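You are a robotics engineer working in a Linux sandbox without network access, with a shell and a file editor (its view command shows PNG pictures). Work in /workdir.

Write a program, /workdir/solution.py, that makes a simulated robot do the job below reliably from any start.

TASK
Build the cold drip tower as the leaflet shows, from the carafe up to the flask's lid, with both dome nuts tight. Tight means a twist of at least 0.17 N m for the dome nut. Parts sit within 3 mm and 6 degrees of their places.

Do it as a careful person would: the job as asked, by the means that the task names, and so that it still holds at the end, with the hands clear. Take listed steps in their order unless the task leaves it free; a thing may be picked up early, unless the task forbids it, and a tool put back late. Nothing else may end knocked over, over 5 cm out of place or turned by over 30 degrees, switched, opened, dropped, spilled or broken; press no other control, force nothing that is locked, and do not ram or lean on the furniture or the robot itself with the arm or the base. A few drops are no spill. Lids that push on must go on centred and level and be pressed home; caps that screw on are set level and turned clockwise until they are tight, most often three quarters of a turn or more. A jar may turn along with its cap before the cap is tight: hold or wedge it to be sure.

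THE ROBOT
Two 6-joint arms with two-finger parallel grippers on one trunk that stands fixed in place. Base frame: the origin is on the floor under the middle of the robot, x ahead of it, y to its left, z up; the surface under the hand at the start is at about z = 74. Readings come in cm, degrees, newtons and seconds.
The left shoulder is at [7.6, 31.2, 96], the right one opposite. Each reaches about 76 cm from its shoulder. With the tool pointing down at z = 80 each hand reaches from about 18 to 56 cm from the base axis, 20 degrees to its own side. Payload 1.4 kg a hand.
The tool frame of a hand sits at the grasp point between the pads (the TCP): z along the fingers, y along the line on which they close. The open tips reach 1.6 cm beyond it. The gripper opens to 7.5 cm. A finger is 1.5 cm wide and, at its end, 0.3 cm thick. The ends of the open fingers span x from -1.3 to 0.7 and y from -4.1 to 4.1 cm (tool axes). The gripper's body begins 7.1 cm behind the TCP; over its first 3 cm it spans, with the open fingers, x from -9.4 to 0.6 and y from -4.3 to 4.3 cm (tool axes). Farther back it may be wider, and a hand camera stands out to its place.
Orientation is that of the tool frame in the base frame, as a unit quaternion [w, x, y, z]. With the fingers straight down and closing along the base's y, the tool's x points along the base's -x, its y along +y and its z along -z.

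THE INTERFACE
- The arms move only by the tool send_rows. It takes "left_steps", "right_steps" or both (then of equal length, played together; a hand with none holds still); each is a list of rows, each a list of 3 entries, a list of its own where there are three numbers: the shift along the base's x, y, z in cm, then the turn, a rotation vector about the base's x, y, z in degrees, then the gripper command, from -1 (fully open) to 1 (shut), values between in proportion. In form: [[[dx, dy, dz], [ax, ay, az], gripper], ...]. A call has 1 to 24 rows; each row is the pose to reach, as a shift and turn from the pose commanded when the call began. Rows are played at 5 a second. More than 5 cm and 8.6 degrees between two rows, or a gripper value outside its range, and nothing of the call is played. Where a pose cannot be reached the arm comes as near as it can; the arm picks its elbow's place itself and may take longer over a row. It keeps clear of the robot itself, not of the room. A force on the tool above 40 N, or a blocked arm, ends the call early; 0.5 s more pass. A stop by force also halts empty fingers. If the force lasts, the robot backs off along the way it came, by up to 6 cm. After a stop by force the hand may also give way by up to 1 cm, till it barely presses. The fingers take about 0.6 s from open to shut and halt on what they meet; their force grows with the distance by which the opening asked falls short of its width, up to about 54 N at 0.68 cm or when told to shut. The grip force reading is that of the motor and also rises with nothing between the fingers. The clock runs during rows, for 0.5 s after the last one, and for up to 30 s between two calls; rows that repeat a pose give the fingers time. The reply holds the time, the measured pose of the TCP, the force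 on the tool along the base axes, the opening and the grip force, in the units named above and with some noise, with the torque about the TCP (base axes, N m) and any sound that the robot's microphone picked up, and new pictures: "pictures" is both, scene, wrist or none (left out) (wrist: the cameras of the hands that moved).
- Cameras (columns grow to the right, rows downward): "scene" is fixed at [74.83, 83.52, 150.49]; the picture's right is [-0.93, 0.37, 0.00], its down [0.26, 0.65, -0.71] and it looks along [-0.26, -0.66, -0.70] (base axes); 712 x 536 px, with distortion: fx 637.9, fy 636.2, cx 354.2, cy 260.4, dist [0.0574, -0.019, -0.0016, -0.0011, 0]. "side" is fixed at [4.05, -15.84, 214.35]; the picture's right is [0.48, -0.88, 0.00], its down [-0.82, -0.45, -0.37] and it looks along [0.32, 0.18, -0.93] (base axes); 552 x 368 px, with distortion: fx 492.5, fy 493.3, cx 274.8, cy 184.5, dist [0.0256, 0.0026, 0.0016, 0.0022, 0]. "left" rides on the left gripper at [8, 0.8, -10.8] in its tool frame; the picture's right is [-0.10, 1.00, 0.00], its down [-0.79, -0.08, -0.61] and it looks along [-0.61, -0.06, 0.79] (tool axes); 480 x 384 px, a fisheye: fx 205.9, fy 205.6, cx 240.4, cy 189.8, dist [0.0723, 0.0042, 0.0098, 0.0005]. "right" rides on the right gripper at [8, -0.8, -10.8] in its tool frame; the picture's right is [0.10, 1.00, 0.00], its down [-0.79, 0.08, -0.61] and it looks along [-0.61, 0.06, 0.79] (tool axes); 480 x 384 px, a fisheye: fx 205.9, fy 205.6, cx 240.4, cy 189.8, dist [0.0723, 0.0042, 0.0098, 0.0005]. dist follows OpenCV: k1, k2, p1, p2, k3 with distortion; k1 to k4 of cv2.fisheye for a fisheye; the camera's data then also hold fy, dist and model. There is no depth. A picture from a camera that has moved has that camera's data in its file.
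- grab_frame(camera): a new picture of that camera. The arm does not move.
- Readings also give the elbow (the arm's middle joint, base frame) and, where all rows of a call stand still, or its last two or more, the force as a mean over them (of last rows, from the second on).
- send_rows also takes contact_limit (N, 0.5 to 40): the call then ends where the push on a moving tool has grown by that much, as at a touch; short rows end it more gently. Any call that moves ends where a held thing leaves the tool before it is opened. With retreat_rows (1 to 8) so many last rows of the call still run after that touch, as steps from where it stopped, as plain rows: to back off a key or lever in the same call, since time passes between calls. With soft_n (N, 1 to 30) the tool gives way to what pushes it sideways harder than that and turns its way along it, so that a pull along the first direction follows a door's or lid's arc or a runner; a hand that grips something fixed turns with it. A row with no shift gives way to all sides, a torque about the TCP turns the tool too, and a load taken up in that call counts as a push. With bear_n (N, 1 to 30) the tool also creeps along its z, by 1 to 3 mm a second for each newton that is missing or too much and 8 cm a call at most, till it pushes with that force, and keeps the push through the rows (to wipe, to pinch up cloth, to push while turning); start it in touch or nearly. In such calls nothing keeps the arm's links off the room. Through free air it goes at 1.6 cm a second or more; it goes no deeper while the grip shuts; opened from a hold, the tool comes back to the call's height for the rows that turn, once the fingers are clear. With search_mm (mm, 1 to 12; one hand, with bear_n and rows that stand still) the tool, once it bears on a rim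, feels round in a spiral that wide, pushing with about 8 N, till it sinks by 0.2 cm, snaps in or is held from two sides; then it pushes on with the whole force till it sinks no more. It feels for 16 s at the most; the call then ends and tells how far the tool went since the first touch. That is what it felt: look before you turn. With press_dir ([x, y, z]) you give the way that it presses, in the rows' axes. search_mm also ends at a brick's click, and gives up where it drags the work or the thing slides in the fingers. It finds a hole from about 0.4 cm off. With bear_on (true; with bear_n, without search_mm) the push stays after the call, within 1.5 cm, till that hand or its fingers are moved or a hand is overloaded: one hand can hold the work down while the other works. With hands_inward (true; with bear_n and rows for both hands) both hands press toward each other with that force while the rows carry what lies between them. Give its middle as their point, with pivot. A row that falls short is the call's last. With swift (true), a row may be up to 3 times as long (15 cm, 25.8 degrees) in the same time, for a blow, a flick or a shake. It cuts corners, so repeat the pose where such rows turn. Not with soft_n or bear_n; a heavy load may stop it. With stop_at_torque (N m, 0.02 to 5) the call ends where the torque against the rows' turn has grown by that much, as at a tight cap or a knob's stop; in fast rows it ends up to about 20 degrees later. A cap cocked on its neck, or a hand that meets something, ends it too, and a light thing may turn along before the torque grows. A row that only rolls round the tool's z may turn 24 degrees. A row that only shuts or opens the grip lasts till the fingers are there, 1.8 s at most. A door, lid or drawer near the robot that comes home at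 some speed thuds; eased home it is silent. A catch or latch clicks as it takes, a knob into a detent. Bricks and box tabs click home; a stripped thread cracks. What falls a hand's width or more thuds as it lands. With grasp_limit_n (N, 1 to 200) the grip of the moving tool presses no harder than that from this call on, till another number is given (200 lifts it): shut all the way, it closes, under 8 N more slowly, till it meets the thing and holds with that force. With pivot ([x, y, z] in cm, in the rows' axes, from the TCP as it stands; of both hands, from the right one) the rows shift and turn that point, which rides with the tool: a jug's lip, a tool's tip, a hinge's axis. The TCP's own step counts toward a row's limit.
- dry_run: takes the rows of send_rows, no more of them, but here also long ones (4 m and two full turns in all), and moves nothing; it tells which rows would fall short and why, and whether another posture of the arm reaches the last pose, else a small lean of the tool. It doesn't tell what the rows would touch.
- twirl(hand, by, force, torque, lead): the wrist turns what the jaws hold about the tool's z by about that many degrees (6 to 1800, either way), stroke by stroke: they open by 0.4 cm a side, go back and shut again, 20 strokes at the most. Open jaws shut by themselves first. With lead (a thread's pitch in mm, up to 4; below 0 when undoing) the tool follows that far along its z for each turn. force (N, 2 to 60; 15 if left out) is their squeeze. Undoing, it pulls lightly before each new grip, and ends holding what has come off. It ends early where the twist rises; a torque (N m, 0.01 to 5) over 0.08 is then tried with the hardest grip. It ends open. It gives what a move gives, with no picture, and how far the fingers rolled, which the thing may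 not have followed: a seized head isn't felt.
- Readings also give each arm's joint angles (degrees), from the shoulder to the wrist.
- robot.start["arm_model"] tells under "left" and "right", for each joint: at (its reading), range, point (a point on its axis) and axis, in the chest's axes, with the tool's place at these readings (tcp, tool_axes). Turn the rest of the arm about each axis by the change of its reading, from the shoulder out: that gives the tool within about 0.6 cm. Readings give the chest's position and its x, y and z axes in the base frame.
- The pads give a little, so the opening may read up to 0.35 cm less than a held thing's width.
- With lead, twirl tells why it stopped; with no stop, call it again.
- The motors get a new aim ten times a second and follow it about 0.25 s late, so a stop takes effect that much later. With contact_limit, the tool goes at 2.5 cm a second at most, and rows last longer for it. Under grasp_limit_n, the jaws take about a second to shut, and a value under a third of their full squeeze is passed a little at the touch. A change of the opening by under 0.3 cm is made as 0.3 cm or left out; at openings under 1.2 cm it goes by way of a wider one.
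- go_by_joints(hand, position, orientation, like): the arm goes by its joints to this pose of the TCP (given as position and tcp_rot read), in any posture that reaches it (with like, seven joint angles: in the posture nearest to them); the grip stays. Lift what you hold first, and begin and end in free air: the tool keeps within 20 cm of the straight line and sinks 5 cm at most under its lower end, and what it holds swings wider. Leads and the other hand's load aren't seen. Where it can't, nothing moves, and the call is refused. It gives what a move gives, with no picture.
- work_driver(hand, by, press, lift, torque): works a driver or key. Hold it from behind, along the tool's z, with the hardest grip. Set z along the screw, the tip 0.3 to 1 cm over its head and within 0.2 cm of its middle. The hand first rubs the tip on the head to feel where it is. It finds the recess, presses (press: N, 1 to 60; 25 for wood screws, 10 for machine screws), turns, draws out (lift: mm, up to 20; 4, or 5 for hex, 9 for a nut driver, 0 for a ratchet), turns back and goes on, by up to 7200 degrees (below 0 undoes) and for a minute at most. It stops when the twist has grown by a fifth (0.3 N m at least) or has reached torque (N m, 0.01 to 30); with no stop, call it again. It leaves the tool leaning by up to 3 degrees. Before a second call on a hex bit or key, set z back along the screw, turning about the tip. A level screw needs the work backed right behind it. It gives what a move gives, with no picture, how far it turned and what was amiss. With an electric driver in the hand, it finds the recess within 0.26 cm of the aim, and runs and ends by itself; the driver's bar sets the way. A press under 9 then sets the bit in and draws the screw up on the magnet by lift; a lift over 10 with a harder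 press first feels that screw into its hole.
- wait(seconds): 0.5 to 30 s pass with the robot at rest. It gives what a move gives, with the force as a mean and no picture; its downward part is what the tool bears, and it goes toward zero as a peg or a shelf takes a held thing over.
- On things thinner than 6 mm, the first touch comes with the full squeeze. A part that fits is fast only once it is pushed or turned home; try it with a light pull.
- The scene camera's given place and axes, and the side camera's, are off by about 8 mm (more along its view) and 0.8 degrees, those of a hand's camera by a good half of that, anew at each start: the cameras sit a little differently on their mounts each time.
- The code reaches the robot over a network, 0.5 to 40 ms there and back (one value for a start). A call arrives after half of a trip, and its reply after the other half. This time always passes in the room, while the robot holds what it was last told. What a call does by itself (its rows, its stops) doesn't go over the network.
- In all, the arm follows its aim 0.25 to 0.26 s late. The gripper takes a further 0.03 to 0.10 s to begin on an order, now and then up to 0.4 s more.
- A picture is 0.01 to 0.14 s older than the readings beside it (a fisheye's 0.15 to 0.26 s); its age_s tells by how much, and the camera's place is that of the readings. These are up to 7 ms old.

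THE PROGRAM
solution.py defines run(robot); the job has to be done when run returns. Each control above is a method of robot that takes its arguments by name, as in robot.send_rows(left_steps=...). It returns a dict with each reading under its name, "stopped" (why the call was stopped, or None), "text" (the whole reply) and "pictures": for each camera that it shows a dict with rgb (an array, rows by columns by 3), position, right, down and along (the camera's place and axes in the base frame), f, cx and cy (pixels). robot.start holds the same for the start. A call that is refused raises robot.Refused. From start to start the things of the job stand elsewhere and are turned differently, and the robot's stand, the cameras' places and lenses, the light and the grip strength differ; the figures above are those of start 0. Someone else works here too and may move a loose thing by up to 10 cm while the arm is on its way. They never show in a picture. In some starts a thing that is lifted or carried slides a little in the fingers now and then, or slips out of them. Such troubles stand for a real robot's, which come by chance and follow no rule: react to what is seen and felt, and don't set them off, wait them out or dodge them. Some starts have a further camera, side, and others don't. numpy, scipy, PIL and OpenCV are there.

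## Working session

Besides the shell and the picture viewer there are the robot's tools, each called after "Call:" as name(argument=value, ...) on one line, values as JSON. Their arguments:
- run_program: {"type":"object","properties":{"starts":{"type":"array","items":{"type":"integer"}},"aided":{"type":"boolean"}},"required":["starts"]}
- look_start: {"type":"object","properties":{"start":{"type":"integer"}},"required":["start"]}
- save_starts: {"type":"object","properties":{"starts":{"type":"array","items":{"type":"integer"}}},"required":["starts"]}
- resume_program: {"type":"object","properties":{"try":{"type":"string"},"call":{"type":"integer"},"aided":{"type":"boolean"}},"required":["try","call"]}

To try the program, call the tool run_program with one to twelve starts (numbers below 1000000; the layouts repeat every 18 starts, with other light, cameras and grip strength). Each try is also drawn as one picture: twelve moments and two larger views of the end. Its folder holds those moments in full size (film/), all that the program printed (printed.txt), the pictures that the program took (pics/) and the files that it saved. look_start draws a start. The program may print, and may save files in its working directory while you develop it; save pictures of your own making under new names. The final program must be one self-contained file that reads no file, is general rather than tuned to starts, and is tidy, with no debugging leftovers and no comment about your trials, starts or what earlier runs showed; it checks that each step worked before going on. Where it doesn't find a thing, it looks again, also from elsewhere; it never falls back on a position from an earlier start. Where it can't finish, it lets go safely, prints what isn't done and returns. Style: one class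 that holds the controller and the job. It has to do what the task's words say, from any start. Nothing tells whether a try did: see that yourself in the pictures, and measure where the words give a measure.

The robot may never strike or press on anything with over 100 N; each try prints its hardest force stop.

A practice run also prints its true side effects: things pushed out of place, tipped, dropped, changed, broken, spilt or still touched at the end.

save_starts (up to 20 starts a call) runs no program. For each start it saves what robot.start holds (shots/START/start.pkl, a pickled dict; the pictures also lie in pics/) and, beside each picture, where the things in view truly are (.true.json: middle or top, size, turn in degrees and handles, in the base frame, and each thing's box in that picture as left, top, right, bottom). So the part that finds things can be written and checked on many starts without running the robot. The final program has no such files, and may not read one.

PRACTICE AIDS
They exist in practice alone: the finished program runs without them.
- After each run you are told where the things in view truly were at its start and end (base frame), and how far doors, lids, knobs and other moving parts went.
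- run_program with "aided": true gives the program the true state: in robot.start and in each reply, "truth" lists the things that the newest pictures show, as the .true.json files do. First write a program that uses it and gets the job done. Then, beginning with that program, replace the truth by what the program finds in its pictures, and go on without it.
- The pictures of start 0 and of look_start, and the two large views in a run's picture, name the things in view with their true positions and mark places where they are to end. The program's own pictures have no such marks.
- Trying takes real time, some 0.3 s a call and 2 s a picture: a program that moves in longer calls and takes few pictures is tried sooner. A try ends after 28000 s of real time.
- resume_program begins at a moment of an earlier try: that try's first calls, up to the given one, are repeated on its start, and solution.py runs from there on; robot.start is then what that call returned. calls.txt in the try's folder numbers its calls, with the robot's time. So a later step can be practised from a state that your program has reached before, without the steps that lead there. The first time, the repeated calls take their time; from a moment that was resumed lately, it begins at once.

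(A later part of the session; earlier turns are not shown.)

```bash
cd /workdir && cat dev/plan.py
```

```text
from geo import *
from arm import *
from shapes import *

# ---------------------------------------------------------------- clearances and routes

# The room that each solid of a hand (tips, shanks, roots, body, camera), the arm and a held thing need for close work.
ROOM_NEEDED = np.array([0.15, 0.15, 0.35, 0.35, 0.6, 0.6, 0.7, 0.7, 0.9, 0.9, 0.9, 1.2, 0.5])
MARGIN_NEEDED = 3.0
ROUTE_GAP, TIGHT_GAP = 2.5, 1.4
STAND_FRONT = 17.5
ROBOT = [box((-40, STAND_FRONT), (-45, 45), (0, 87))] + [box((-6, 11), (y - 6, y + 6), (0, 104)) for y in (-30, 30)]


def tray_frame(tray):
    """A tray's pose with x pointing away from the robot."""
    return pose(yaw(wrap(heading(tray.T[:3, 1]), 90)), tray.T[:3, 3])


def room_round(tray):
    """The robot's stand and shoulders, and the leaflet and the wall that border on the right-hand tray."""
    leaflet = [(x - 0.085 * y, y, z) for x, z in ((22, 0), (32, 40), (50, 0), (50, 40)) for y in (-35, 23)]
    wall = itertools.product((-80, 80), (-60, -25), (-74, 120))
    return ROBOT + [hull(apply(tray_frame(tray), leaflet)), hull(apply(tray_frame(tray), list(wall)))]


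def ridges_of(trays, holders):
    """Balls along the trays' rims, along the ribs of the right-hand one on which the shelves lie, and round the pegs and cups."""
    points = [np.zeros((0, 3))]
    for tray in trays:
        corners = np.array([[1, 1, 1], [-1, 1, 1], [-1, -1, 1], [1, -1, 1]]) * (tray.shape.outer.corners.max(0) - 0.3)
        points += [apply(tray.T, np.linspace(corners[k - 1], corners[k], 40)) for k in range(4)]
    for tray, x, y in itertools.product(trays[1:], RIB_PAIRS, (-RIB_SPAN, RIB_SPAN)):
        points.append(apply(tray_frame(tray), np.linspace([x - 2.7, y, RIB_TOP - 0.3], [x + 2.7, y, RIB_TOP - 0.3], 9)))
    balls = [solid_balls(HOLDERS[name]) + [*home[:3, 3], 0] for name, home in holders]
    return np.vstack(balls + [np.pad(np.vstack(points), ((0, 0), (0, 1)), constant_values=0.3)])


def balls_of(things, swell=0.0):
    return np.vstack([np.zeros((0, 4))] + [np.c_[apply(t.T, t.shape.balls[:, :3]), t.shape.balls[:, 3] + swell] for t in things])


def arm_balls(side, T, gap):
    """Balls that stand for an arm and its hand as the other arm's obstacle."""
    hand = hand_shape(side, round(gap))
    points = np.vstack([hand.corners, hand.balls[::5, :3]])
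    balls = [np.c_[apply(T, points), np.full(len(points), 2.5)]]
    joints = posture(side, T)
    if joints is not None:
        centres, radii = link_balls(joints)
        balls.append(np.c_[centres, radii + 2.5])
    return np.vstack(balls)


def depth_in(planes, points):
    """About how far each point lies outside a convex solid, or outside each of a stack of them."""
    return (planes[..., :3] @ points.T + planes[..., 3:]).max(-2)


def clearances(side, T, gap, scene, load=None):
    """How far each solid of the hand, the arm and the load are from all obstacles, and the joints from their limits."""
    balls, room = scene.balls, scene.room
    joints = posture(side, T) and posture(side, twisted(T, -error_rates(side, T) @ scene.errors[side]))
    gaps = np.full(len(ROOM_NEEDED), 9.0)
    if joints is None or joints.margin < 0:
        return -gaps, -90.0
    hand = hand_shape(side, round(gap, 1))
    local = apply(inverse(T), balls[:, :3])
    near = (np.abs(local - hand.middle) < np.array([13, 10, 13]) + balls[:, 3:]).all(1)
    if near.any():
        gaps[:-2] = (depth_in(hand.planes, local[near]) - balls[near, 3]).min(1)
    corners = apply(T, hand.corners)
    centres, radii = link_balls(joints)
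    free = np.min([corners[:, 2] - TABLE - TRAY_FLOOR] + [depth_in(solid.planes, corners) for solid in room], 0)
    np.minimum.at(gaps, hand.owners, free)
    gaps[-2] = min([(depth_in(solid.planes, centres[2:]) - radii[2:]).min() for solid in room] + [9.0])
    if len(balls):
        gaps[-2] = min(gaps[-2], ((cdist(centres, balls[:, :3]) - balls[:, 3]).min(1) - radii).min())
    if load is not None:
        outer, corners = load.shape.outer, apply(T @ load.grip, load.shape.outer.corners)
        gaps[-1] = min([corners[:, 2].min() - TABLE - TRAY_FLOOR] + [depth_in(solid.planes, corners).min() for solid in room])
        if len(balls):
            gaps[-1] = min(gaps[-1], (depth_in(outer.planes, apply(inverse(load.grip), local)) - balls[:, 3]).min())
    return gaps, joints.margin


def ease(side, stations, scene):
    """How comfortable the worst of these (pose, finger gap) pairs is: 1 will just do, 3 is plenty."""
    worst = 3.0
    for T, gap in stations:
        gaps, margin = clearances(side, T, gap, scene)
        worst = min(worst, (gaps / ROOM_NEEDED).min(), margin / MARGIN_NEEDED)
        if worst < 0:
            break
    return worst


def hands_apart(*hands):
    """The same for two hands, each a (side, pose, finger gap), that come close to each other."""
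    worst = 3.0
    for (side, T, gap), (other, B, width) in (hands, hands[::-1]):
        points = apply(inverse(T) @ B, hand_shape(other, round(width, 1)).balls[:, :3])
        gaps = depth_in(hand_shape(side, round(gap, 1)).planes, points).min(1)
        worst = min(worst, (gaps / ROOM_NEEDED[:-2]).min() / 2)
    return worst


def pose_distance(A, B):
    return norm(A[:3, 3] - B[:3, 3]) + 8 * norm(A[:3, :3] - B[:3, :3])


def way_out(T, room_at, needed):
    """The nearest pose in the open that a straight move up or back reaches from T, or T itself."""
    gap, margin = room_at(T)
    back, ways = -toward(azimuth_of(T)), []
    for direction in (UP, unit(2 * UP + back), unit(UP + back), unit(UP + 3 * back), back):
        for distance in np.arange(0, 20, 0.75):
            here, free = room_at(shifted(T, distance * direction))
            if here < min(gap - 0.15, 1.0) or free < min(margin - 0.5, MARGIN_NEEDED):
                break
            if here >= needed + 0.2:
                ways.append(distance * direction)
                break
    return shifted(T, min(ways, key=norm, default=0))


def find_route(start, goal, room_at, needed, random):
    """Poses that lead from the start to the goal in straight legs; room_at gives a pose's clearance and joint margin."""
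    ends = [(T, *room_at(T)) for T in (start, goal)]

    def fits(T):
        gap, margin = room_at(T)
        return (gap >= min([needed] + [g - 0.15 + 0.25 * max(norm(T[:3, 3] - E[:3, 3]) - 1, 0) for E, g, _ in ends])
                and margin >= min([MARGIN_NEEDED] + [m - 0.5 for _, _, m in ends if m > 0]))

    def free(A, B):
        steps = steps_between(A, B, 1.5, 5)[:-1]
        return all(fits(T) for T in steps[2::5] + steps)

    if free(start, goal):
        return [goal]
    trees = [[start]], [[goal]]
    whole = twist_between(start, goal)
    for attempt in range(900):
        T = twisted(start, whole * np.clip(random.uniform(-0.4, 1.4), 0, 1))
        spread = random.uniform(0.2, 1 + attempt / 150)
        step = random.standard_normal(5) * [7, 7, 6, 18, 12] * spread
        T = pose(yaw(step[3]) @ T[:3, :3] @ turn([0, step[4], 0]), T[:3, 3] + step[:3] + spread * np.array([-2, 0, 4]))
        if not fits(T):
            continue
        joined = []
        for tree in trees:
            nearest = sorted(tree, key=lambda branch: pose_distance(branch[-1], T))[:2]
            joined.append(next((branch + [T] for branch in tree[:1] + nearest if free(branch[-1], T)), None))
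            tree += [joined[-1]] if joined[-1] else []
        if all(joined):
            path, route = joined[0] + joined[1][-2::-1], []
            while len(path) > 1:
                path = path[next(k for k in range(len(path) - 1, 0, -1) if k == 1 or free(path[0], path[k])):]
                route.append(path[0])
            return route
    return None


def eased_steps(poses, strides):
    """Rows along a path that slow down at its ends and corners."""
    rows = []
    for A, B, stride in zip(poses, poses[1:], np.broadcast_to(strides, len(poses) - 1)):
        twist = twist_between(A, B)
        count = max(1, int(np.ceil(1.5 * max(norm(twist[:3]) / stride, norm(twist[3:]) / 8))))
        rows += [twisted(A, twist * t * t * (3 - 2 * t)) for t in np.arange(1, count + 1) / count]
    return rows


# ---------------------------------------------------------------- how each part is handled


def handling(width, heights, tilts, squeeze, entry, rise=1.0, slack=1.4, short=0.0, press=0.0, along=0.1):
    """The fingertips reach down to one of these heights on a part, where it is so wide, and lean by one of the tilts.

    The part first touches its seat when it is entry above it. The fingers bring it to within short, press it, open by
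    slack and rise. With a slack below zero they hold it from within."""
    return Record(width=width, heights=heights, tilts=tilts, squeeze=squeeze, entry=entry, rise=rise, short=short, press=press,
                  along=along, depth=None, inside=slack < 0, released=min(OPEN, width + slack), opened=min(OPEN, width + (2.2 if slack > 0 else slack)))


HANDLING = dict(
    carafe=handling(5.84, (3.2,), (45, 40, 52, 33), 20, 0.55),
    collar=handling(5.0, (0.7,), (36, 42, 30, 24), 20, 0.9),
    shelf=handling(2.7, (-0.65, -0.45), (27, 30, 23, 33, 36, 39), 200, 1.0, rise=3.0, slack=-1.9),
    beaker=handling(5.6, (3.6,), (45, 40, 52, 33), 20, 1.2),
    filter=handling(1.38, (3.2,), (26, 32, 20), 20, 5.5, rise=3.5, slack=0.6),
    dish=handling(5.8, (0.7,), (36, 42, 30, 24), 20, 0.65, short=0.25),
    spacer=handling(1.58, (6.0, 4.5), (45, 52, 38, 60), 15, 1.0),
    nut=handling(2.4, (0.35,), (36, 42, 30), 20, 1.0, short=0.65),
    valve=handling(4.96, (2.5,), (40, 46, 33), 25, 2.17),
    seal=handling(4.42, (1.35,), (38, 44, 32), 5, 1.46, short=1.1),
    flask=handling(5.78, (5.0, 3.6), (48, 55, 42), 35, 1.9, press=10),
    lid=handling(1.56, (1.8,), (44, 49, 38), 35, 0.65, press=5))
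SHELF_END = handling(5.78, (0.1, 0.4), (30, 38, 20, 46, 52, 58, 10), 200, 1.0, rise=3.0, along=-7.3)
ANY_TILT = (36, 27, 45, 18, 9, 0, -6, -12, 54, 63, 72)

# How wide a fallen part is where it can be taken, and at which of its heights that is.
GIRTHS = dict(carafe=(5.84, 2.8, 1.6, 4.2), beaker=(5.6, 3.0, 4.5), flask=(5.78, 4.5, 6.5), spacer=(1.58, 2.5, 4.0), collar=(5.0, 1.5),
              dish=(5.8, 1.15), filter=(4.74, 0.3), seal=(3.52, 0.7), lid=(5.88, 1.0), valve=(4.96, 3.05), nut=(2.4, 0.6))

# Fingers that spread in a shelf's hole hold it firmly only while they are so deep in it that their gap stays under this.
DEEP_GAP = 2.78

# The leaflet: each part, what it sits on, on which rod, and how high.
LEAFLET = (('carafe', 'base', 0, BASE_TOP - 0.55), ('collar', 'carafe', 0, 7.69), ('shelf', 'base', 0, SLEEVE_TOP),
           ('beaker', 'shelf', 0, 0.0), ('filter', 'beaker', 0, 1.68), ('dish', 'beaker', 0, 6.54),
           ('spacer', 'base', 1, SLEEVE_TOP + 1.2), ('spacer', 'base', -1, SLEEVE_TOP + 1.2), ('shelf', 'base', 0, SLEEVE_TOP + 11.7),
           ('nut', 'base', 1, SLEEVE_TOP + 12.9), ('nut', 'base', -1, SLEEVE_TOP + 12.9), ('valve', 'shelf', 0, -0.97),
           ('seal', 'valve', 0, 2.6), ('flask', 'seal', 0, 0.3), ('lid', 'flask', 0, 8.85))
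HARDEST_PRESS, BASE_LIFT, LONGEST_LEAD, ROD_OPENING = 28.0, 5.3, 4.8, 5.5
FINGERTIP = np.array([0.65, 0, 1.62])
SPINS = [pose(yaw(angle)) for angle in np.arange(0, 360, 7.5)]


def next_step(tower):
    """The leaflet's step that follows on this much of the tower."""
    name, on, rod, height = LEAFLET[len(tower) - 1]
    entry = ROD_TOP - height if on == 'base' and name != 'carafe' else HANDLING[name].entry
    return Record(name=name, support=[thing for thing in tower if thing.name == on][-1],
                  offset=np.array([rod * ROD_SPAN, 0, height]), entry=entry, short=HANDLING[name].short,
                  leans=((entry - 2.4, entry + 1.6), (0, 10 * (name == 'shelf'))), footing=np.zeros(2))


def step_aside(name, T, lean=0):
    """The step that stands a part here for the time being; it may be let go leaning on its edge."""
    footing = np.minimum(SHAPES[name].outer.corners[:, :2].max(0), RIB_SPAN)
    return Record(name=name, support=Record(T=T), offset=np.zeros(3), entry=1.5, short=0.3, leans=((0,), (lean,)), footing=footing)


def place_of(step):
    return pose(yaw(heading(step.support.T[:3, 0])), apply(step.support.T, step.offset))


def hovering(step, T, height):
    """The tool's pose that has a part so high over its place, from the pose T that has it there.

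    Round the tops of the rods a shelf leans about its long axis, which leaves its holes in line and adds to the reach."""
    place, lean, axis = place_of(step), np.interp(height, *step.leans), toward(azimuth_of(T) + 90)
    if not step.footing.any():
        axis = place[:3, 0] * np.sign(place[:3, 0] @ axis)
    edge = norm(axis @ place[:3, 1::-1] * step.footing) * np.sin(np.radians(abs(lean)))
    return raised(about(place[:3, 3], -lean * axis) @ T, height + edge)


def makeshifts(thing):
    """The ways to hold a part that serve for moving it to a handier place. On a fallen one the fingertips reach a depth past its axis."""
    how = HANDLING[thing.name]
    if fallen(thing):
        width, *heights = GIRTHS[thing.name]
        tilts = [tilt + sign * lean_of(thing.T) for tilt in (25, 40, 10, -5, 52) for sign in (1, -1)]
        return [varied(handling(width, heights, tilts, how.squeeze, how.entry, rise=3.0), press=how.press, depth=depth) for depth in (1.2, 0.7, 0.3)]
    if thing.name == 'shelf':
        return [SHELF_END, varied(how, heights=(-0.5, 0.1), tilts=(27, 18, 34, 41))]
    return [varied(how, tilts=ANY_TILT)]


def trust(how, height, tilt):
    """How far a grip can be relied on, on the scale of comfort: a shelf tips on fingers that are steep or shallow in it."""
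    if how.inside:
        return np.interp(tilt, (30, 33, 39, 45), (3, 0.8, 0.4, 0.25)) * (1 if height < -0.3 else 0.2)
    return 2 * how.depth if how.depth else 3.0


def fingertips_at(point, azimuth, tilt):
    axes = tool_axes(azimuth, tilt)
    return pose(axes, point - axes @ FINGERTIP)


def grasp_frame(how, height, tilt):
    """The tool's pose in a part's frame, coming from the part's -x."""
    if how.depth:
        axes = tool_axes(0, tilt)
        return pose(axes, height * UP - axes @ (FINGERTIP - [0.5 + 0.45 * how.depth, 0, how.depth]))
    along = how.along + np.interp(tilt, (-12, 0, 18, 30, 55, 90), (-0.85, -0.6, -0.25, 0, 0, 0.7))
    return fingertips_at([0.032 * tilt - 0.85 if how.inside else along, 0, height], 0, tilt)


def standoff(thing, grasp):
    """The pose above a grasp from which the fingertips just clear the thing."""
    axis = thing.T[:3, 2] if thing.name == 'shelf' or thing.holder else UP
    top = (apply(thing.T, thing.shape.outer.corners) @ axis).max()
    return shifted(grasp, (top + 2.8 - grasp[:3, 3] @ axis) * axis)


def backed(T, distance):
    return shifted(T, -distance * toward(azimuth_of(T)))


def leaving(thing, how, T):
    """The poses by which a hand withdraws from a part that it has let go."""
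    up = raised(T, how.rise)
    return [up] if how is SHELF_END or how.depth else [up, backed(up, min(thing.shape.radius, 3) + 2.5)]
< truncated lines 299-352 >
... np.clip(worst, 0.2, 1)
            if score > best.score:
                best = Record(score=score, worst=worst, aside=None, meeting=None, **vars(option))
    return best


def on_table(corners, trays):
    """Whether these points lie over the table for certain: no nearer than the trays, and no farther out."""
    known = np.vstack([apply(tray.T, tray.shape.outer.corners) for tray in trays])
    return (corners[:, :2] > known[:, :2].min(0)).all() and corners[:, 1].max() < known[:, 1].max()


def spots_for(thing, others, trays, holders):
    """Free places, some way apart, where a part can stand for a while, the handiest first."""
    points = balls_of(others)[:, :3]
    if thing.name in ('valve', 'flask'):
        return [home for name, home in holders if name == thing.name]
    if thing.name == 'shelf':
        spots = [tray_frame(trays[1]) @ pose(yaw(90 + angle), [x, 0, RIB_TOP]) for x in RIB_PAIRS for angle in (0, 12, -12, 24, -24)]
    else:
        points, spots = np.vstack([points, ridges_of(trays, holders)[:, :3]]), []
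        for cell in table_cells((24, -44), (66, 54), 1.5):
            on_tray = min(beyond(tray, cell) for tray in trays) < 0
            if on_tray or on_table(thing.shape.outer.corners + cell - [2, 0, 0], trays):
                spots.append(pose(None, cell + on_tray * TRAY_FLOOR * UP))
    gaps = [beyond(body(thing.name, T), points).min() for T in spots]
    costs = [norm((T[:2, 3] - [42, 0]) * [1, 0.3]) - 2 * min(gap, 5) for T, gap in zip(spots, gaps)]
    chosen = []
    for k in np.argsort(costs, kind='stable'):
        if gaps[k] > 1.5 and all(thing.name == 'shelf' or pose_distance(spots[k], T) > 3.5 for T in chosen):
            chosen.append(spots[k])
    return chosen


def steps_aside(name, spots, leans):
    return [step_aside(name, spot, lean) for lean in leans for spot in spots[:100]]


def meeting_place(holds, scene):
    """A pose in the air, low and little leaned, for a part that each hand has at its (pose in the part's frame, gap) pairs."""
    random, places = np.random.default_rng(2), []
    side = next(iter(holds))
    for *point, swerve, tilt, roll in random.uniform([28, -28, TABLE + 12, -70, 0, -100], [54, 38, TABLE + 48, 70, 100, 100], (6000, 6)):
        place = pose(tool_axes(heading(point - SHOULDERS[side]) + swerve, tilt, roll), point) @ inverse(holds[side][0][0])
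        joints = {hand: posture(hand, place @ stations[0][0]) for hand, stations in holds.items()}
        if all(arm and arm.margin > 15 for arm in joints.values()):
            wrists = sum(np.abs(arm.angles[3:]).sum() for arm in joints.values())
            places.append((point[2] + lean_of(place) / 4 + wrists / 12, place, joints))
    for _, place, joints in sorted(places, key=lambda entry: entry[0])[:300]:
        balls = {hand: np.vstack([scene.balls, np.c_[link_balls(joints[OTHER[hand]])]]) + [0, 0, 0, 3] for hand in holds}
        if all(ease(hand, [(place @ T, gap) for T, gap in holds[hand]], varied(scene, balls=balls[hand])) > 2 for hand in holds):
            return place
    return None


def parting(T):
    """The pose to which a hand draws back along its fingers."""
    return T @ pose(None, [0, 0, -8])


def plan_pass(options, sides, step, scene):
    """The one of these grasps from which the other hand can best take a part over in the air, and how and where it does."""
    how, thing, passes = HANDLING[step.name], body(step.name, np.eye(4)), []

    @lru_cache(maxsize=None)
    def seating(side, tilt, height, spin):
        comfort, _ = seat_pose(side, thing, how, inverse(SPINS[spin] @ grasp_frame(how, height, tilt)), step, scene)
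        return max(comfort if side in sides else 0, 0.3 * thing.shape.round)

    for option in options:
        giver, taker = option.side, OTHER[option.side]
        for (rank, tilt), height, spin in itertools.product(enumerate(how.tilts), how.heights, range(0, len(SPINS), 2)):
            worst = min(option.picking, trust(how, height, tilt), seating(taker, tilt, height, spin * (not thing.shape.round)))
            grasp = SPINS[spin] @ grasp_frame(how, height, tilt)
            holds = {taker: [(T, how.opened) for T in (grasp, raised(grasp, 2), standoff(thing, grasp), parting(standoff(thing, grasp)))],
                     giver: [(option.grasp, option.how.width), (option.grasp, option.how.released), (parting(option.grasp), option.how.released)]}
            pairs = [(hold, holds[giver][0]) for hold in holds[taker][:3]] + [((grasp, how.width), hold) for hold in holds[giver][:2]]
            for a, b in pairs:
                worst = worst if worst < 0.25 else min(worst, hands_apart((taker, *a), (giver, *b)))
            if worst >= 0.25:
                passes.append((worst - 0.05 * rank - 0.2 * option.dislike, worst, option, grasp, holds))
    for _, worst, option, grasp, holds in sorted(passes, key=lambda entry: -entry[0])[:24:2]:
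        place = meeting_place(holds, scene)
        if place is not None:
            return Record(worst=min(worst, 0.8), aside=None, meeting=Record(place=place, grasp=grasp), **vars(option))
    return Record(worst=-9.0)


def plan_relay(options, spots, sides, step, scene):
    """The grasp and the spot by which a part gets to where it can be taken for its step."""
    best, tries = Record(worst=0.0, aside=None), 0
    for aside in steps_aside(step.name, spots, (0, 12, -8, 24) if step.name == 'shelf' else (0,)):
        first = plan_transfer(options[:12], aside, scene)
        if first.worst > best.worst + 0.1:
            thing = body(step.name, aside.support.T)
            onward = plan_transfer(grasps_on(thing, [HANDLING[step.name]], sides, scene), step, scene).worst
            if onward < min(first.worst, 0.5) and step.name == 'shelf' and tries < 3:
                onward = max(onward, plan_pass(grasps_on(thing, [SHELF_END], SIDES, scene)[:4], sides, step, scene).worst - 0.2)
            best = max(best, varied(first, worst=min(first.worst, onward), aside=aside), key=lambda plan: plan.worst)
            tries += 1
        if best.worst > 1 or tries == 12:
            break
    return best


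def plan_rake(shelf, tray, scene):
    """The hand, its pose with the shut fingertips in a shelf's hole, and the pull that draws the shelf along the tray toward the robot."""
    side, hole = nearer_side(shelf.T[:3, 3]), apply(shelf.T, 0.55 * UP)
    excess = apply(inverse(tray_frame(tray)), hole)[0] - RIB_PAIRS[1]
    pull = -tray_frame(tray)[:3, 0] * min(excess + 2, 6)
    poses = [fingertips_at(hole, heading(hole - SHOULDERS[side]), tilt) for tilt in range(36, 60, 2)]
    poses = [T for T in poses if ease(side, [(A, 0) for A in (T, raised(T, 3.5), shifted(T, pull))], scene) > 0.8]
    return Record(side=side, T=poses[0], pull=pull) if poses and excess > 0.5 else None


def turning_pose(place, azimuth, tilt):
    return pose(yaw(azimuth), place[:3, 3]) @ grasp_frame(HANDLING['nut'], HANDLING['nut'].heights[0], tilt)


def free_swing(side, place, tilt, azimuths, scene):
    """Those of these azimuths, from the first on, through which the hand can swing round a nut."""
    def free(azimuth):
        return ease(side, [(raised(turning_pose(place, azimuth, tilt), h), HANDLING['nut'].opened) for h in (0.3, 0.9)], scene) > 1.3

    return list(itertools.takewhile(free, azimuths))


def widest_stroke(side, place, scene):
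    """The tilt at which the hand can swing farthest round a nut, and the azimuths at which that swing begins and ends."""
    bearing, strokes = heading(place[:3, 3] - SHOULDERS[side]), [Record(tilt=36, first=0, last=0, span=0)]
    for tilt, bias in itertools.product((36, 44, 52, 28), (0, 30, -30)):
        ends = [free_swing(side, place, tilt, bearing + np.arange(bias, sign * 71, sign * 5), scene) for sign in (1, -1)]
        strokes += [Record(tilt=tilt, first=ends[0][-1], last=ends[1][-1], span=int(ends[0][-1] - ends[1][-1]))] if ends[0] else []
    return max(strokes, key=lambda stroke: stroke.span)


def pressing_pose(side, point, gap, force, scene):
    """The best pose of the tool in which its fingertips can bear down on a point with this force, and its comfort."""
    def comfort(T):
        free = ease(side, [(T, gap), (raised(T, 2.5), gap)], scene)
        joints = free > 0 and posture(side, leaning_on(side, T, -force * UP))
        return min(free, joints.margin / (2 * MARGIN_NEEDED), 1.5) if joints else -9.0

    bearing = heading(point - SHOULDERS[side])
    T = max((fingertips_at(point, bearing + swerve, tilt) for tilt in range(24, 56, 5) for swerve in (0, 15, -15)), key=comfort)
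    return comfort(T), T


def sides_for(step, scene):
    """The hands that can finish a step once they have the part."""
    if step.name != 'nut':
        return SIDES
    spans = {side: widest_stroke(side, place_of(step), scene).span for side in SIDES}
    return [side for side in SIDES if spans[side] >= 0.75 * max(spans.values())]


# ---------------------------------------------------------------- where the tower is built


def site_comfort(site, parts, scene_of, to_beat=-9.0):
    """How comfortable the worst step of the leaflet is with the base at this site."""
    tower, worst = [body('base', site)], 1.5
    while len(tower) <= len(LEAFLET) and worst > to_beat:
        step = next_step(tower)
        thing = min((part for part in parts if part.name == step.name), key=lambda part: norm(part.T[:3, 3] - SHOULDERS['right']))
        parts = [part for part in parts if part is not thing]
        scene, place, how = scene_of(balls_of(tower + parts)), place_of(step), HANDLING[thing.name]
        side, best = nearer_side(thing.T[:3, 3]), -9.0
        if thing.name == 'nut':
            span, side = max((widest_stroke(side, place, scene).span, side) for side in SIDES)
            worst = min(worst, span / 100)
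        if thing.name == 'seal':
            worst = min(worst, pressing_pose(side, place[:3, 3] + thing.shape.height * UP, 3.0, HARDEST_PRESS, scene)[0])
        for (rank, tilt), spin in itertools.product(enumerate(how.tilts), SPINS[:1] if thing.shape.round else SPINS[:24:3]):
            most = min(worst, 1.5 - 0.15 * rank, trust(how, how.heights[0], tilt))
            if best < most:
                grip = inverse(spin @ grasp_frame(how, how.heights[0], tilt))
                best = max(best, min(seat_pose(side, thing, how, grip, step, scene)[0], most))
        if best > to_beat and beyond(tower[0], apply(thing.T, thing.shape.outer.corners)).min() < 8:
            direct = plan_transfer(grasps_on(thing, [how], SIDES, scene), step, scene).worst + 0.2
            relays = grasps_on(thing, makeshifts(thing), SIDES, scene) if direct < best else []
            best = min(best, max([direct] + [0.8 * min(option.picking, 1) for option in relays]))
        worst = min(worst, best)
        tower.append(body(thing.name, place))
    return worst


def sites_for(base, parts, trays, ridges):
    """Distinct places for the base that keep clear of the other things all the way there, the handiest first."""
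    loose = balls_of(parts)[:, :3]
    points, sites, given = np.vstack([loose, ridges[:, :3]]), [], []
    for cell, angle in itertools.product(table_cells((35, -6), (50, 15), 0.75), range(-90, 90, 10)):
        rotation = wrap(angle - heading(base.T[:3, 0]), 180)
        site = pose(yaw(rotation) @ base.T[:3, :3], cell)
        gap = on_table(apply(site, base.shape.outer.corners) + [0.8, 0, 0], trays) and beyond(body('base', site), points).min()
        if gap > 1.2:
            reach = max(norm((cell - SHOULDERS['right'])[:2]) - 48.5, 0)
            cost = np.hypot(cell[0] - 41 + 3 * abs(site[0, 0]), (cell[1] - 2) / 1.5) + reach + abs(rotation) / 20 - min(gap, 5)
            sites.append((cost, site))
    for _, site in sorted(sites, key=lambda pair: pair[0]):
        if all(pose_distance(site, T) > 1.4 for T in given):
            given.append(site)
            if all(beyond(body('base', T), loose).min() > 1.0 for T in steps_between(base.T, site, 3, 10)):
                yield site


def rod_pose(side, site, hold):
    """The tool's pose on a rod of the base at this site."""
    foot = apply(site, [hold.rod * ROD_SPAN, 0, 0])
    return pose(yaw(heading(foot - SHOULDERS[side]) + hold.swerve), foot) @ pose(tool_axes(0, hold.tilt), [0.4, 0, hold.height])


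def lifting(side, T, share=1.0):
    """The command at which an arm takes this share of its lift on a rod; one that leads too far would count as blocked."""
    lead = norm(leaning_on(side, T, BASE_LIFT * UP)[:3, 3] - T[:3, 3])
    return leaning_on(side, T, share * BASE_LIFT * min(LONGEST_LEAD / lead, 1) * UP)


def plan_slide(base, site, scene):
    """How both hands can hold the rods to slide the base to this site, or None."""
    sites = [base.T, twisted(base.T, twist_between(base.T, site) / 2), site]

    def comfort(side, hold, other=None):
        worst = 3.0
        for k, T in enumerate(sites):
            tool, balls = rod_pose(side, T, hold), [scene.balls, balls_of([body('base', T)])]
            balls += [arm_balls(OTHER[side], rod_pose(OTHER[side], T, other), ROD_OPENING)] if other else []
            stations = [(tool, ROD_OPENING)] + [(backed(tool, 4), ROD_OPENING)] * (k != 1)
            worst = min(worst, ease(side, stations, varied(scene, balls=np.vstack(balls))))
            joints = worst > 0 and posture(side, lifting(side, raised(tool, 1)))
            if not joints:
                return -9.0
            worst = min(worst, joints.margin / MARGIN_NEEDED)
        return worst - hold.height / 25 - abs(hold.swerve) / 100

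    best = 0.0, None
    for rod in (1, -1):
        options = {}
        for side, sign in OUTWARD.items():
            holds = [Record(rod=rod * sign, height=height, tilt=tilt, swerve=swerve)
                     for height, tilt, swerve in itertools.product((11, 17, 22), (56, 64, 72, 80), (0, 20, -20, 40, -40))]
            options[side] = sorted(((comfort(side, hold), hold) for hold in holds), key=lambda pair: -pair[0])[:12]
        for (a, left), (b, right) in itertools.product(*options.values()):
            if min(a, b) > best[0]:
                score = min(comfort('left', left, right), comfort('right', right, left))
                best = max(best, (score, dict(left=left, right=right)), key=lambda pair: pair[0])
    return best[1]


def choose_site(base, parts, trays, scene_of):
    """A better site for the base and the holds that take it there, or None if it is best left where it stands."""
    comfort, choice = site_comfort(base.T, parts, scene_of), None
    for site in itertools.islice(sites_for(base, parts, trays, scene_of().balls), 40 * (comfort < 0.75)):
        to_beat = max(comfort + 0.1, 0)
        better = site_comfort(site, parts, scene_of, to_beat)
        holds = better > to_beat and plan_slide(base, site, scene_of(balls_of(parts)))
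        if holds:
            comfort, choice = better, (site, holds)
        if comfort > 0.95:
            break
    return choice
```

```bash
cd /workdir && sed -n 296,356p dev/plan.py
```

```text
    """The poses by which a hand withdraws from a part that it has let go."""
    up = raised(T, how.rise)
    return [up] if how is SHELF_END or how.depth else [up, backed(up, min(thing.shape.radius, 3) + 2.5)]


def pick_stations(thing, how, grasp):
    above = standoff(thing, grasp)
    return [(grasp, how.width)] * how.inside + [(T, how.opened) for T in (grasp, (grasp + above) / 2, above, raised(grasp, 4.5))]


def seat_stations(thing, how, T, step):
    way_down = [hovering(step, T, height) for height in np.linspace(step.entry + 2, step.short, 2 + int(step.entry / 2))]
    way_off = way_down[-1:] + leaving(thing, how, way_down[-1])
    return [(A, how.released) for A in way_off[:1]] + [(A, how.width) for A in way_down] + [(A, how.released) for A in way_off[1:]]


def best_pose(side, candidates, stations_of, scene):
    """The most comfortable of these tool poses, with a liking for those that point away from the shoulder."""
    best = -9.0, None
    aside = [abs(wrap(azimuth_of(T) - heading(T[:3, 3] - SHOULDERS[side]))) / 90 + abs(T[2, 1]) for T in candidates]
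    for k in np.argsort(aside):
        if aside[k] < 1.2 and 3 - aside[k] > best[0]:
            score = ease(side, stations_of(candidates[k]), scene)
            score -= aside[k] * np.clip(score - 1, 0.1, 1)
            best = max(best, (score, candidates[k]), key=lambda pair: pair[0])
    return best


def seat_pose(side, thing, how, grip, step, scene):
    """The best pose of the tool that puts a thing, which it holds at this grip, in its place."""
    candidates = [place_of(step) @ spin @ inverse(grip) for spin in (SPINS if thing.shape.round else SPINS[::24])]
    return best_pose(side, candidates, lambda T: seat_stations(thing, how, T, step), scene)


def grasps_on(thing, hows, sides, scene):
    """The ways in which these hands can take a thing where it lies, the best first."""
    options = []
    for how, side in itertools.product(hows, sides):
        across = max(abs(heading(thing.T[:3, 3] - SHOULDERS[side])) - 40, 0) / 50
        for (rank, tilt), (level, height) in itertools.product(enumerate(how.tilts), enumerate(how.heights)):
            grasps = [thing.T @ spin @ grasp_frame(how, height, tilt) for spin in (SPINS[::24] if how is SHELF_END else SPINS)]
            for choice in [grasps] if thing.shape.round else [[T] for T in grasps]:
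                picking, T = best_pose(side, choice, lambda T: pick_stations(thing, how, T), scene)
                if picking > 0:
                    options.append(Record(thing=thing, how=how, side=side, grasp=inverse(thing.T) @ T,
                                          picking=min(picking, trust(how, height, tilt)), dislike=0.1 * rank + 0.4 * level + across))
    return sorted(options, key=lambda option: option.dislike - min(option.picking, 2))


def plan_transfer(options, step, scene):
    """The one of these grasps that best suits both the thing where it lies and its place."""
    best = Record(score=-9.0, worst=-9.0)
    for option in options:
        if min(option.picking, 2) - option.dislike > best.score:
            seating, _ = seat_pose(option.side, option.thing, option.how, inverse(option.grasp), step, scene)
            worst = min(option.picking, seating)
            score = min(worst, 2) + 0.1 * max(option.picking, seating) - 0.3 - option.dislike * np.clip(worst, 0.2, 1)
            if score > best.score:
                best = Record(score=score, worst=worst, aside=None, meeting=None, **vars(option))
    return best
```

```bash
cd /workdir && sed -n 1,420p dev/job.py
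```

```text
from geo import *
from arm import *
from shapes import *
from vision import *
from plan import *

# ---------------------------------------------------------------- the job

SAG = 0.2
SLIDE_LEAD = np.array([2, 2, 0, 0, 0, 9])
NUT_TORQUE = 0.17

# Each arm's errors: six joint offsets, a constant twist, and a twist that wanders as the arm moves.
ARM_ERRORS = {'left': slice(0, 18), 'right': slice(18, 36)}
WANDER = np.array([0.14, 0.14, 0.14, 0.45, 0.45, 0.45])
ARM_SPREAD = np.concatenate([[0.5, 0.4, 0.4, 2.2, 1.6, 2.8], [0.25, 0.35, 0.45, 0.7, 0.7, 0.7], WANDER])
CLEAR_SHARE, SURE_SHARE, FOUND_SHARE, ABSENT_SHARE = 0.8, 0.66, 0.55, 0.42
FIND_QUALITY, TRAY_QUALITY = 0.58, 0.48
SLIP = np.diag([0.4, 0.4, 0.4, 6, 6, 4]) ** 2

# The loose parts on each tray; those that look alike are told apart together.
LAID_OUT = {'left': [['flask', 'beaker', 'carafe'], ['dish', 'collar', 'filter'], ['seal'], ['lid']],
            'right': [['shelf', 'shelf'], ['spacer', 'spacer', 'valve', 'nut', 'nut']]}
KIT = LAID_OUT['right'] + LAID_OUT['left']

# Where both hands look from at first: ahead, aside, turned outward, leaned.
LOOKOUTS = ((33, 23, -12, 22), (26, 26, -5, 10), (36, 28, 10, 30), (38, 18, -20, 35))

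# How steeply and from how far a camera looks down on the table, and how high its hand keeps over it.
OVERVIEW = Record(dips=(56, 48, 63, 40, 70), distances=(37, 43, 50, 57), height=18)
CLOSE_UP = Record(dips=(42, 50, 58, 66), distances=(27, 32, 38, 46, 55), height=13)

# Where a hand waits: ahead, aside, up, turned outward, leaned.
RESTS = ((32, 28, 104, 10, 25), (29, 42, 104, 25, 25), (36, 36, 116, 10, 48))


def spread_of(across, height, lean, spin=0.0):
    return np.diag(np.array([across, across, height, lean, lean, spin]) ** 2)


def spread_for(thing, across, height, lean, spin=0.0):
    """The same with the lean and the spin taken about a thing's own axes; a round one's spin is of no account."""
    R = np.eye(6)
    R[3:, 3:] = thing.T[:3, :3]
    return R @ spread_of(across, height, lean, 0 if thing.shape.round else spin) @ R.T


def wandering(side):
    return np.arange(ARM_ERRORS[side].stop - 6, ARM_ERRORS[side].stop)


def both_ways(R):
    return np.kron(np.eye(2), R)


class TowerBuilder:
    """Builds the cold drip tower. A Kalman filter over the arms' errors and the things' poses joins all that the hand
    cameras see; every move is planned round the things as the filter has them."""

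    def __init__(self, robot):
        self.robot = robot
        self.reply = robot.start
        self.random = np.random.default_rng(1)
        self.command = {side: self.reading(side) for side in SIDES}
        self.fingers = {side: -1.0 for side in SIDES}
        self.errors = np.zeros(36)
        self.P = np.diag(np.tile(ARM_SPREAD, 2) ** 2)
        self.mount = {}
        self.cast = {side: np.zeros(2) for side in SIDES}
        self.things, self.trays, self.tower, self.holders, self.refuted = [], [], [], [], []
        self.room, self.ridges = ROBOT, ridges_of([], [])
        self.lift, self.spare = 1.0, 1.0

    # ------------------------------------------------------------ what is where

    def reading(self, side):
        w, x, y, z = self.reply[side + '_tcp_rot']
        return pose(Rotation.from_quat([x, y, z, w]).as_matrix(), self.reply[side + '_position'])

    def gap(self, side):
        return float(np.clip(self.reply[side + '_finger_gap'], 0, OPEN))

    def arm_rate(self, side, T):
        """How the filter's errors twist the true tool away from a reading T."""
        H = np.zeros((6, len(self.P)))
        H[:, ARM_ERRORS[side]] = error_rates(side, T)
        return H

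    def tool(self, side):
        T = self.reading(side)
        return twisted(T, self.arm_rate(side, T)[:, :36] @ self.errors)

    def aim(self, side, goal):
        """The reading at which the tool is truly at the goal."""
        T = goal
        for _ in range(2):
            T = twisted(goal, -self.arm_rate(side, T)[:, :36] @ self.errors)
        return T

    def tool_rate(self, side, point):
        T = self.reading(side)
        return lever(point - T[:3, 3]) @ self.arm_rate(side, T)

    def thing_rate(self, thing):
        H = np.zeros((6, len(self.P)))
        H[:, thing.slot] = np.eye(6)
        if thing.holder:
            H = both_ways(self.tool(thing.holder)[:3, :3]) @ H + self.tool_rate(thing.holder, thing.T[:3, 3])
        return H

    def held(self, side):
        return next((thing for thing in self.things if thing.holder == side), None)

    def follow_hands(self):
        for thing in self.things:
            if thing.holder:
                thing.T = self.tool(thing.holder) @ thing.grip

    def admit(self, thing, spread):
        size = len(self.P)
        thing.slot = slice(size, size + 6)
        self.P = np.pad(self.P, (0, 6))
        self.P[thing.slot, thing.slot] = spread
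        (self.trays if thing.name == 'tray' else self.things).append(thing)

    def loosen(self, thing, spread):
        """Allows for a thing having moved by itself."""
        R = both_ways(self.tool(thing.holder)[:3, :3].T if thing.holder else np.eye(3))
        self.P[thing.slot, thing.slot] += R @ spread @ R.T

    def loosen_tower(self, across, spin):
        H = np.zeros((len(self.P), 6))
        for thing in self.tower:
            H[thing.slot] = lever(thing.T[:3, 3] - self.tower[0].T[:3, 3])
        self.P += H @ spread_of(across, 0, 0, spin) @ H.T

    def hand_over(self, thing, side):
        """From now on the thing rides with this hand, or with none."""
        H = self.thing_rate(thing)
        if side:
            H = both_ways(self.tool(side)[:3, :3].T) @ (H - self.tool_rate(side, thing.T[:3, 3]))
        F = np.eye(len(self.P))
        F[thing.slot] = H
        self.P = F @ self.P @ F.T
        thing.holder, thing.grip = side, inverse(self.tool(side)) @ thing.T if side else None

    def correct(self, H, information, evidence):
        PH = self.P @ H.T
        gain = PH @ np.linalg.inv(np.eye(len(H)) + information @ H @ PH)
        change = gain @ evidence
        self.P -= gain @ information @ PH.T
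        self.P = (self.P + self.P.T) / 2
        self.errors += change[:36]
        for thing in self.things + self.trays:
            if thing.holder:
                thing.grip = twisted(thing.grip, change[thing.slot])
            else:
                thing.T = twisted(thing.T, change[thing.slot])
        self.follow_hands()

    def constrain(self, H, miss, spread):
        """Takes in that the twists H should make up for this miss, give or take the spread."""
        information = np.diag(np.asarray(spread, float) ** -2)
        self.correct(H, information, information @ miss)

    def wander(self, side, before):
        twist = twist_between(before, self.reading(side))
        if norm(twist[:3]) + norm(twist[3:]) / 3 < 0.03:
            return
        keep = np.exp(-norm(twist[:3]) / 20 - norm(twist[3:]) / 60) * np.repeat([0.9, 0.97], 3)
        index = wandering(side)
        self.errors[index] *= keep
        self.P[index] *= keep[:, None]
        self.P[:, index] *= keep
        self.P[index, index] += WANDER ** 2 * (1 - keep ** 2)

    # ------------------------------------------------------------ looking

    def view(self, side):
        picture = self.robot.grab_frame(camera=side)['pictures'][side]
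        self.mount.setdefault(side, inverse(self.reading(side)) @ camera_pose(picture))
        view = make_view(picture, self.tool(side) @ self.mount[side], self.cast[side])
        view.side = side
        return view

    def hand(self, side):
        return Record(T=self.tool(side), shape=hand_shape(side, round(self.gap(side), 1)))

    def blockers(self, thing):
        return [other for other in self.things if other is not thing] + [self.hand(side) for side in SIDES]

    def squash(self, thing):
        """The rubber seal gets narrower between the fingers."""
        if thing.name != 'seal' or not thing.holder:
            return np.eye(4)
        across = thing.grip[1, :3]
        return pose(np.eye(3) - max(1 - (self.gap(thing.holder) + 0.1) / thing.how.width, 0) * np.outer(across, across))

    def slipped(self, view, thing, window):
        """The best fit of a held thing that may have slid down in the fingers and tipped about the line on which they close."""
        tool = self.tool(thing.holder)
        poses = [raised(about(apply(tool, FINGERTIP), angle * tool[:3, 1]) @ thing.T, -drop)
                 for angle, drop in itertools.product((0,) if thing.name == 'nut' else (0, 12, -12, 24, -24, -36), (0, 0.5, 1.0))]
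        poses += [thing.T @ pose(yaw(angle)) for angle in (-24, -16, -8, 8, 16, 24) if thing.how.inside]
        fits = [fit_thing(view, body(thing.name, T), window, self.blockers(thing), self.squash(thing)) for T in poses]
        return max(filter(None, fits), key=lambda fit: fit.share * fit.count / (fit.count + 5), default=None)

    def sight(self, view, thing, window=None, absent=ABSENT_SHARE, seen_at=None):
        """Fits a thing to a picture and takes in the result. True if it is there, False if not, None if out of sight."""
        if any(within(thing, other) for other in self.things):
            return None
        H = self.thing_rate(thing) - self.tool_rate(view.side, thing.T[:3, 3])
        expected = H @ self.P @ H.T
        leeway = spread_for(thing, 0.12, 0.1, 5 / thing.shape.size, 5 / thing.shape.size)
        start = thing if seen_at is None else body(thing.name, seen_at)
        result = fit_thing(view, start, expected + leeway if window is None else window, self.blockers(thing), self.squash(thing))
        if thing.holder == view.side and result and result.share < CLEAR_SHARE:
            other = self.slipped(view, thing, expected + SLIP / 3)
            if other and other.share > max(result.share + 0.12, SURE_SHARE) and other.count > 0.6 * result.count:
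                thing.T, thing.grip = other.T, inverse(self.tool(view.side)) @ other.T
                self.loosen(thing, SLIP)
                H = self.thing_rate(thing) - self.tool_rate(view.side, thing.T[:3, 3])
                expected = H @ self.P @ H.T
                result = fit_thing(view, thing, leeway, self.blockers(thing), self.squash(thing))
        thing.share = result.share if result else 0.0
        if thing.share < FOUND_SHARE:
            return False if result and result.count > 30 and result.share < absent else None
        if thing.holder and result.share < SURE_SHARE and pose_distance(thing.T, result.T) > 0.8:
            return None
        ray = middle_of(thing) - view.eye[:3, 3]
        noise = spread_of(0.001 * norm(ray), 0.001 * norm(ray), 1.5 / thing.shape.size, 1.5 / thing.shape.size)
        noise[:3, :3] += np.outer(ray, ray) * 0.004 ** 2
        soften = np.linalg.inv(np.eye(6) + result.information @ noise)
        information = soften @ result.information
        evidence = soften @ result.evidence + information @ twist_between(thing.T, start.T)
        gains = [evidence @ S @ np.linalg.solve(np.eye(6) + information @ S, evidence) for S in (expected, expected + 9 * leeway)]
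        if window is None and gains[1] - gains[0] > 20:
            if result.share < SURE_SHARE:
                return None
            self.loosen(thing, 4 * leeway)
        self.correct(H, information, evidence)
        view.eye = self.tool(view.side) @ self.mount[view.side]
        return True

    def relocate(self, view, landmarks):
        """Catches a hand that has strayed farther than the filter allows for, by the outlines of these things taken together."""
        origin = pose(None, self.tool(view.side)[:3, 3])
        outlines = [carried(inverse(origin) @ thing.T, seen_outline(view, thing, self.blockers(thing), 4.5)) for thing in landmarks]
        outline = [np.concatenate(column) for column in zip(*outlines)]
        near = outline and fit(view, origin, np.diag(WANDER ** 2), lambda T: outline)
        if near and near.count > 40 and near.share < CLEAR_SHARE:
            far = fit(view, origin, np.diag((3.5 * WANDER) ** 2), lambda T: outline)
            if far and far.share > max(near.share + 0.1, SURE_SHARE):
                stray, index = twist_between(far.T, origin), wandering(view.side)
                self.errors[index] += stray
                self.P[index, index] += WANDER ** 2 + stray ** 2 / 4
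                self.follow_hands()
                view.eye = self.tool(view.side) @ self.mount[view.side]

    def look(self, side, *things, without=None):
        """Takes a picture, finds the camera's place from the things round it, and notes whether these things are seen."""
        view = self.view(side)

        def prominence(thing):
            ray = middle_of(thing) - view.eye[:3, 3]
            return min(thing.shape.size, 7) / max(norm(ray), 12) * (unit(ray) @ view.eye[:3, 2] > 0.45)

        landmarks = [t for t in self.things if not t.holder and not among(t, (*things, without)) and prominence(t) > 0.09]
        landmarks = sorted(landmarks, key=prominence, reverse=True)[:4]
        self.relocate(view, landmarks)
        for thing in landmarks:
            seen = self.sight(view, thing)
            thing.doubted = thing.doubted if seen is None else not seen
        view.seen = [self.sight(view, thing) for thing in things]
        return view

    def missing(self, names):
        """Those of these names, each as often as it is listed, for which no thing is known."""
        known = [thing.name for thing in self.things]
        return [name for k, name in enumerate(names) if names[:k + 1].count(name) > known.count(name)]

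    def floor_under(self, name, points):
        """The height of the table, the tray or the base on which a thing of this name would stand at these points."""
        heights = np.full(points.shape[:-1], TABLE)
        for thing in self.trays + self.tower[:1] if name not in ('tray', 'base') else []:
            heights = np.where(beyond(thing, points) < 0, TABLE + (TRAY_FLOOR if thing.name == 'tray' else BASE_TOP), heights)
        return heights

    def standing(self, thing, rest, tumbled):
        """Sets a thing down on what lies under it, and gives how well that fixes its pose."""
        if thing.name == 'shelf':
            return spread_of(3, 0.8, 9, 10)
        floor = float(self.floor_under(thing.name, middle_of(thing)))
        thing.T = pose(turn(swing(thing.T[:3, :3] @ rest[2, :3], UP)) @ thing.T[:3, :3], [*thing.T[:2, 3], floor + rest[2, 3]])
        if not thing.shape.round:
            return spread_of(3, 0.03, 0.1, 10)
        if tumbled or min(abs(beyond(tray, thing.T[:3, 3])) for tray in self.trays) < thing.shape.radius:
            return spread_for(thing, 3, 0.3, 6)
        return spread_of(3, 0.05, 0.4)

    def camera_doubt(self, view, point):
        """How far from standing on the table a thing at this point may seem, for all that is known of the camera's pose."""
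        ray, M = point - view.eye[:3, 3], np.diag([0.0, 0, 0, 1, 1, 0])
        M[:3, 2] = ray / min(ray[2], -0.3 * norm(ray))
        H = M @ self.tool_rate(view.side, point)
        return H @ self.P @ H.T

    def candidates(self, view, name, centre, reach, tumbled):
        """The places round a point of the table where a picture may show a thing of this name, each with its quality."""
        blockers, size = self.blockers(None), SHAPES[name].size
        step = 0.55 if size < 8 else 1.0 if name != 'tray' else 1.5
        spread = (0.8, 0.6, 8, 4) if name == 'shelf' else (0.33, 0.3, 5) if tumbled else (0.6 * step, 0.2, 1.5, 4)
        cells = table_cells(centre[:2] - reach, centre[:2] + reach, step)
        cells[:, 2] = self.floor_under(name, cells)
        free = [depth_in(solid.planes, cells + UP) > 0 for solid in self.room]
        free += [np.linalg.norm(cells - middle_of(thing), axis=1) > thing.shape.size for thing in self.things if thing.shape.round and size < 8]
        rests = all_rests(name) if tumbled else upright_rests(name)
        for _, T, rest in scan(view, name, rests, cells[np.all(free, 0)], step, covered(view, blockers)):
            near = spread_for(body(name, T), *spread)
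            window = near + self.camera_doubt(view, T[:3, 3])
            result = fit_thing(view, body(name, T), window, blockers)
            if result is not None and result.share > ABSENT_SHARE:
                result = fit_thing(view, body(name, result.T), window / 2, blockers)
            if result is not None and result.count > 12 + size:
                thing = body(name, result.T)
                quality = result.share * (0.4 + 0.6 * result.tint) * result.count / (result.count + 2) - 0.03 * fallen(thing)
                quality -= 0.1 * any(name == other.name and norm(middle_of(thing) - middle_of(other)) < 1.2 for other in self.refuted)
                if not any(overlap(thing, other) for other in self.things):
                    yield Record(thing=thing, quality=quality, extent=result.extent, rest=rest, window=near / 4)

    def find(self, view, names, centre, reach, least=FIND_QUALITY, tumbled=False):
        """Searches a picture for things of these names, and admits the set of them that explains it best."""
        options = {name: [option for option in self.candidates(view, name, centre, reach, tumbled) if option.quality > least] for name in set(names)}
        eye = view.eye
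        clashes = {(id(a), id(b)) for a, b in itertools.product(sum(options.values(), []), repeat=2)
                   if overlap(a.thing, b.thing) or hidden(eye[:3, 3], middle_of(a.thing)[None], [b.thing])[0]}

        def worth(chosen):
            return sum((option.quality - least) * option.extent ** 0.4 for option in chosen)

        choices = [[]]
        for name in names:
            choices += [chosen + [a] for chosen in choices for a in options[name]
                        if not any({(id(a), id(b)), (id(b), id(a))} & clashes for b in chosen)]
            choices = sorted(choices, key=worth)[-2000:]
        for option in choices[-1]:
            thing = option.thing
            thing.T = seen_at = view.eye @ inverse(eye) @ thing.T
            self.admit(thing, self.standing(thing, option.rest, tumbled))
            if not self.sight(view, thing, option.window, seen_at=seen_at):
                self.forget(thing)
            thing.doubted = tumbled or option.quality < SURE_SHARE and thing.shape.size < 15

    def take_stock(self, view, centre, reach, groups, **options):
        """Forgets the loose parts that a picture shows to have left their places, and searches it for all that are missing.

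        Where one of several that look alike is missing, those of the others that are not beyond doubt are told apart anew."""
        unsure = []
        for thing in [thing for thing in self.things if not thing.holder and not among(thing, self.tower)]:
            seen = self.sight(view, thing, absent=FOUND_SHARE) if norm(thing.T[:2, 3] - centre[:2]) < reach else None
            unsure += [thing] * bool(seen and (thing.doubted or thing.share < CLEAR_SHARE or not self.holders))
            if seen is False:
                self.forget(thing)
        for group in filter(self.missing, groups):
            for thing in unsure:
                if thing.name in group and len(set(group)) > 1 and np.abs(thing.T[:2, 3] - centre[:2]).max() < reach - 3:
                    self.forget(thing)
            self.find(view, self.missing(group), centre, reach, **options)

    def forget(self, thing):
        self.things, self.trays = ([other for other in kept if other is not thing] for kept in (self.things, self.trays))

    # ------------------------------------------------------------ moving

    def take(self, reply):
        before = {side: self.reading(side) for side in SIDES}
        self.reply = {**self.reply, **reply}
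        for side in SIDES:
            self.wander(side, before[side])
        self.follow_hands()

    def lag(self, side):
        return twist_between(self.reading(side), self.command[side])

    def play(self, paths, **options):
        """Sends each hand along its commanded poses. Tells why it was cut short, if it was."""
        count = max(map(len, paths.values()))
        for first in range(0, count, 24):
            rows, lags = {}, {side: self.lag(side) for side in paths}
            for side, path in paths.items():
                chunk = (path + path[-1:] * count)[first:min(first + 24, count)]
                twists = [twist_between(self.command[side], T).tolist() for T in chunk]
                rows[side + '_steps'] = [[twist[:3], twist[3:], self.fingers[side]] for twist in twists]
                self.command[side] = chunk[-1]
            reply = self.robot.send_rows(**rows, **options)
            self.take(reply)
            cut = reply['stopped'] or next((key for key in reply if 'out of reach' in key), None)
            self.spare = np.clip(self.spare + (1 if cut and not reply['stopped'] else -0.2), 1, 4)
            if cut:
                for side in paths:
                    self.command[side] = twisted(self.reading(side), lags[side] * (not reply['stopped']))
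                return cut
        return None

    def drive(self, paths, **options):
        cut = self.play(paths, **options)
        if cut:
            raise RuntimeError(cut)

    def follow(self, side, rows):
        """Takes a hand along these commanded poses, as nearly as its joints allow, and comes to rest."""
        rows = steps_through([self.command[side]] + [reachable(side, T, self.spare) for T in rows], 4.9, 8.5)
        self.drive({side: rows + rows[-1:]})

    def glide(self, side, goals, strides):
        """Moves through true poses of the tool in straight legs."""
        self.follow(side, eased_steps([self.command[side]] + [self.aim(side, T) for T in goals], strides))

    def approach(self, side, goal, lead=None, stride=0.8):
        """Goes to a true pose nearby. The command keeps its present lead over the soft joints, or takes this one."""
```

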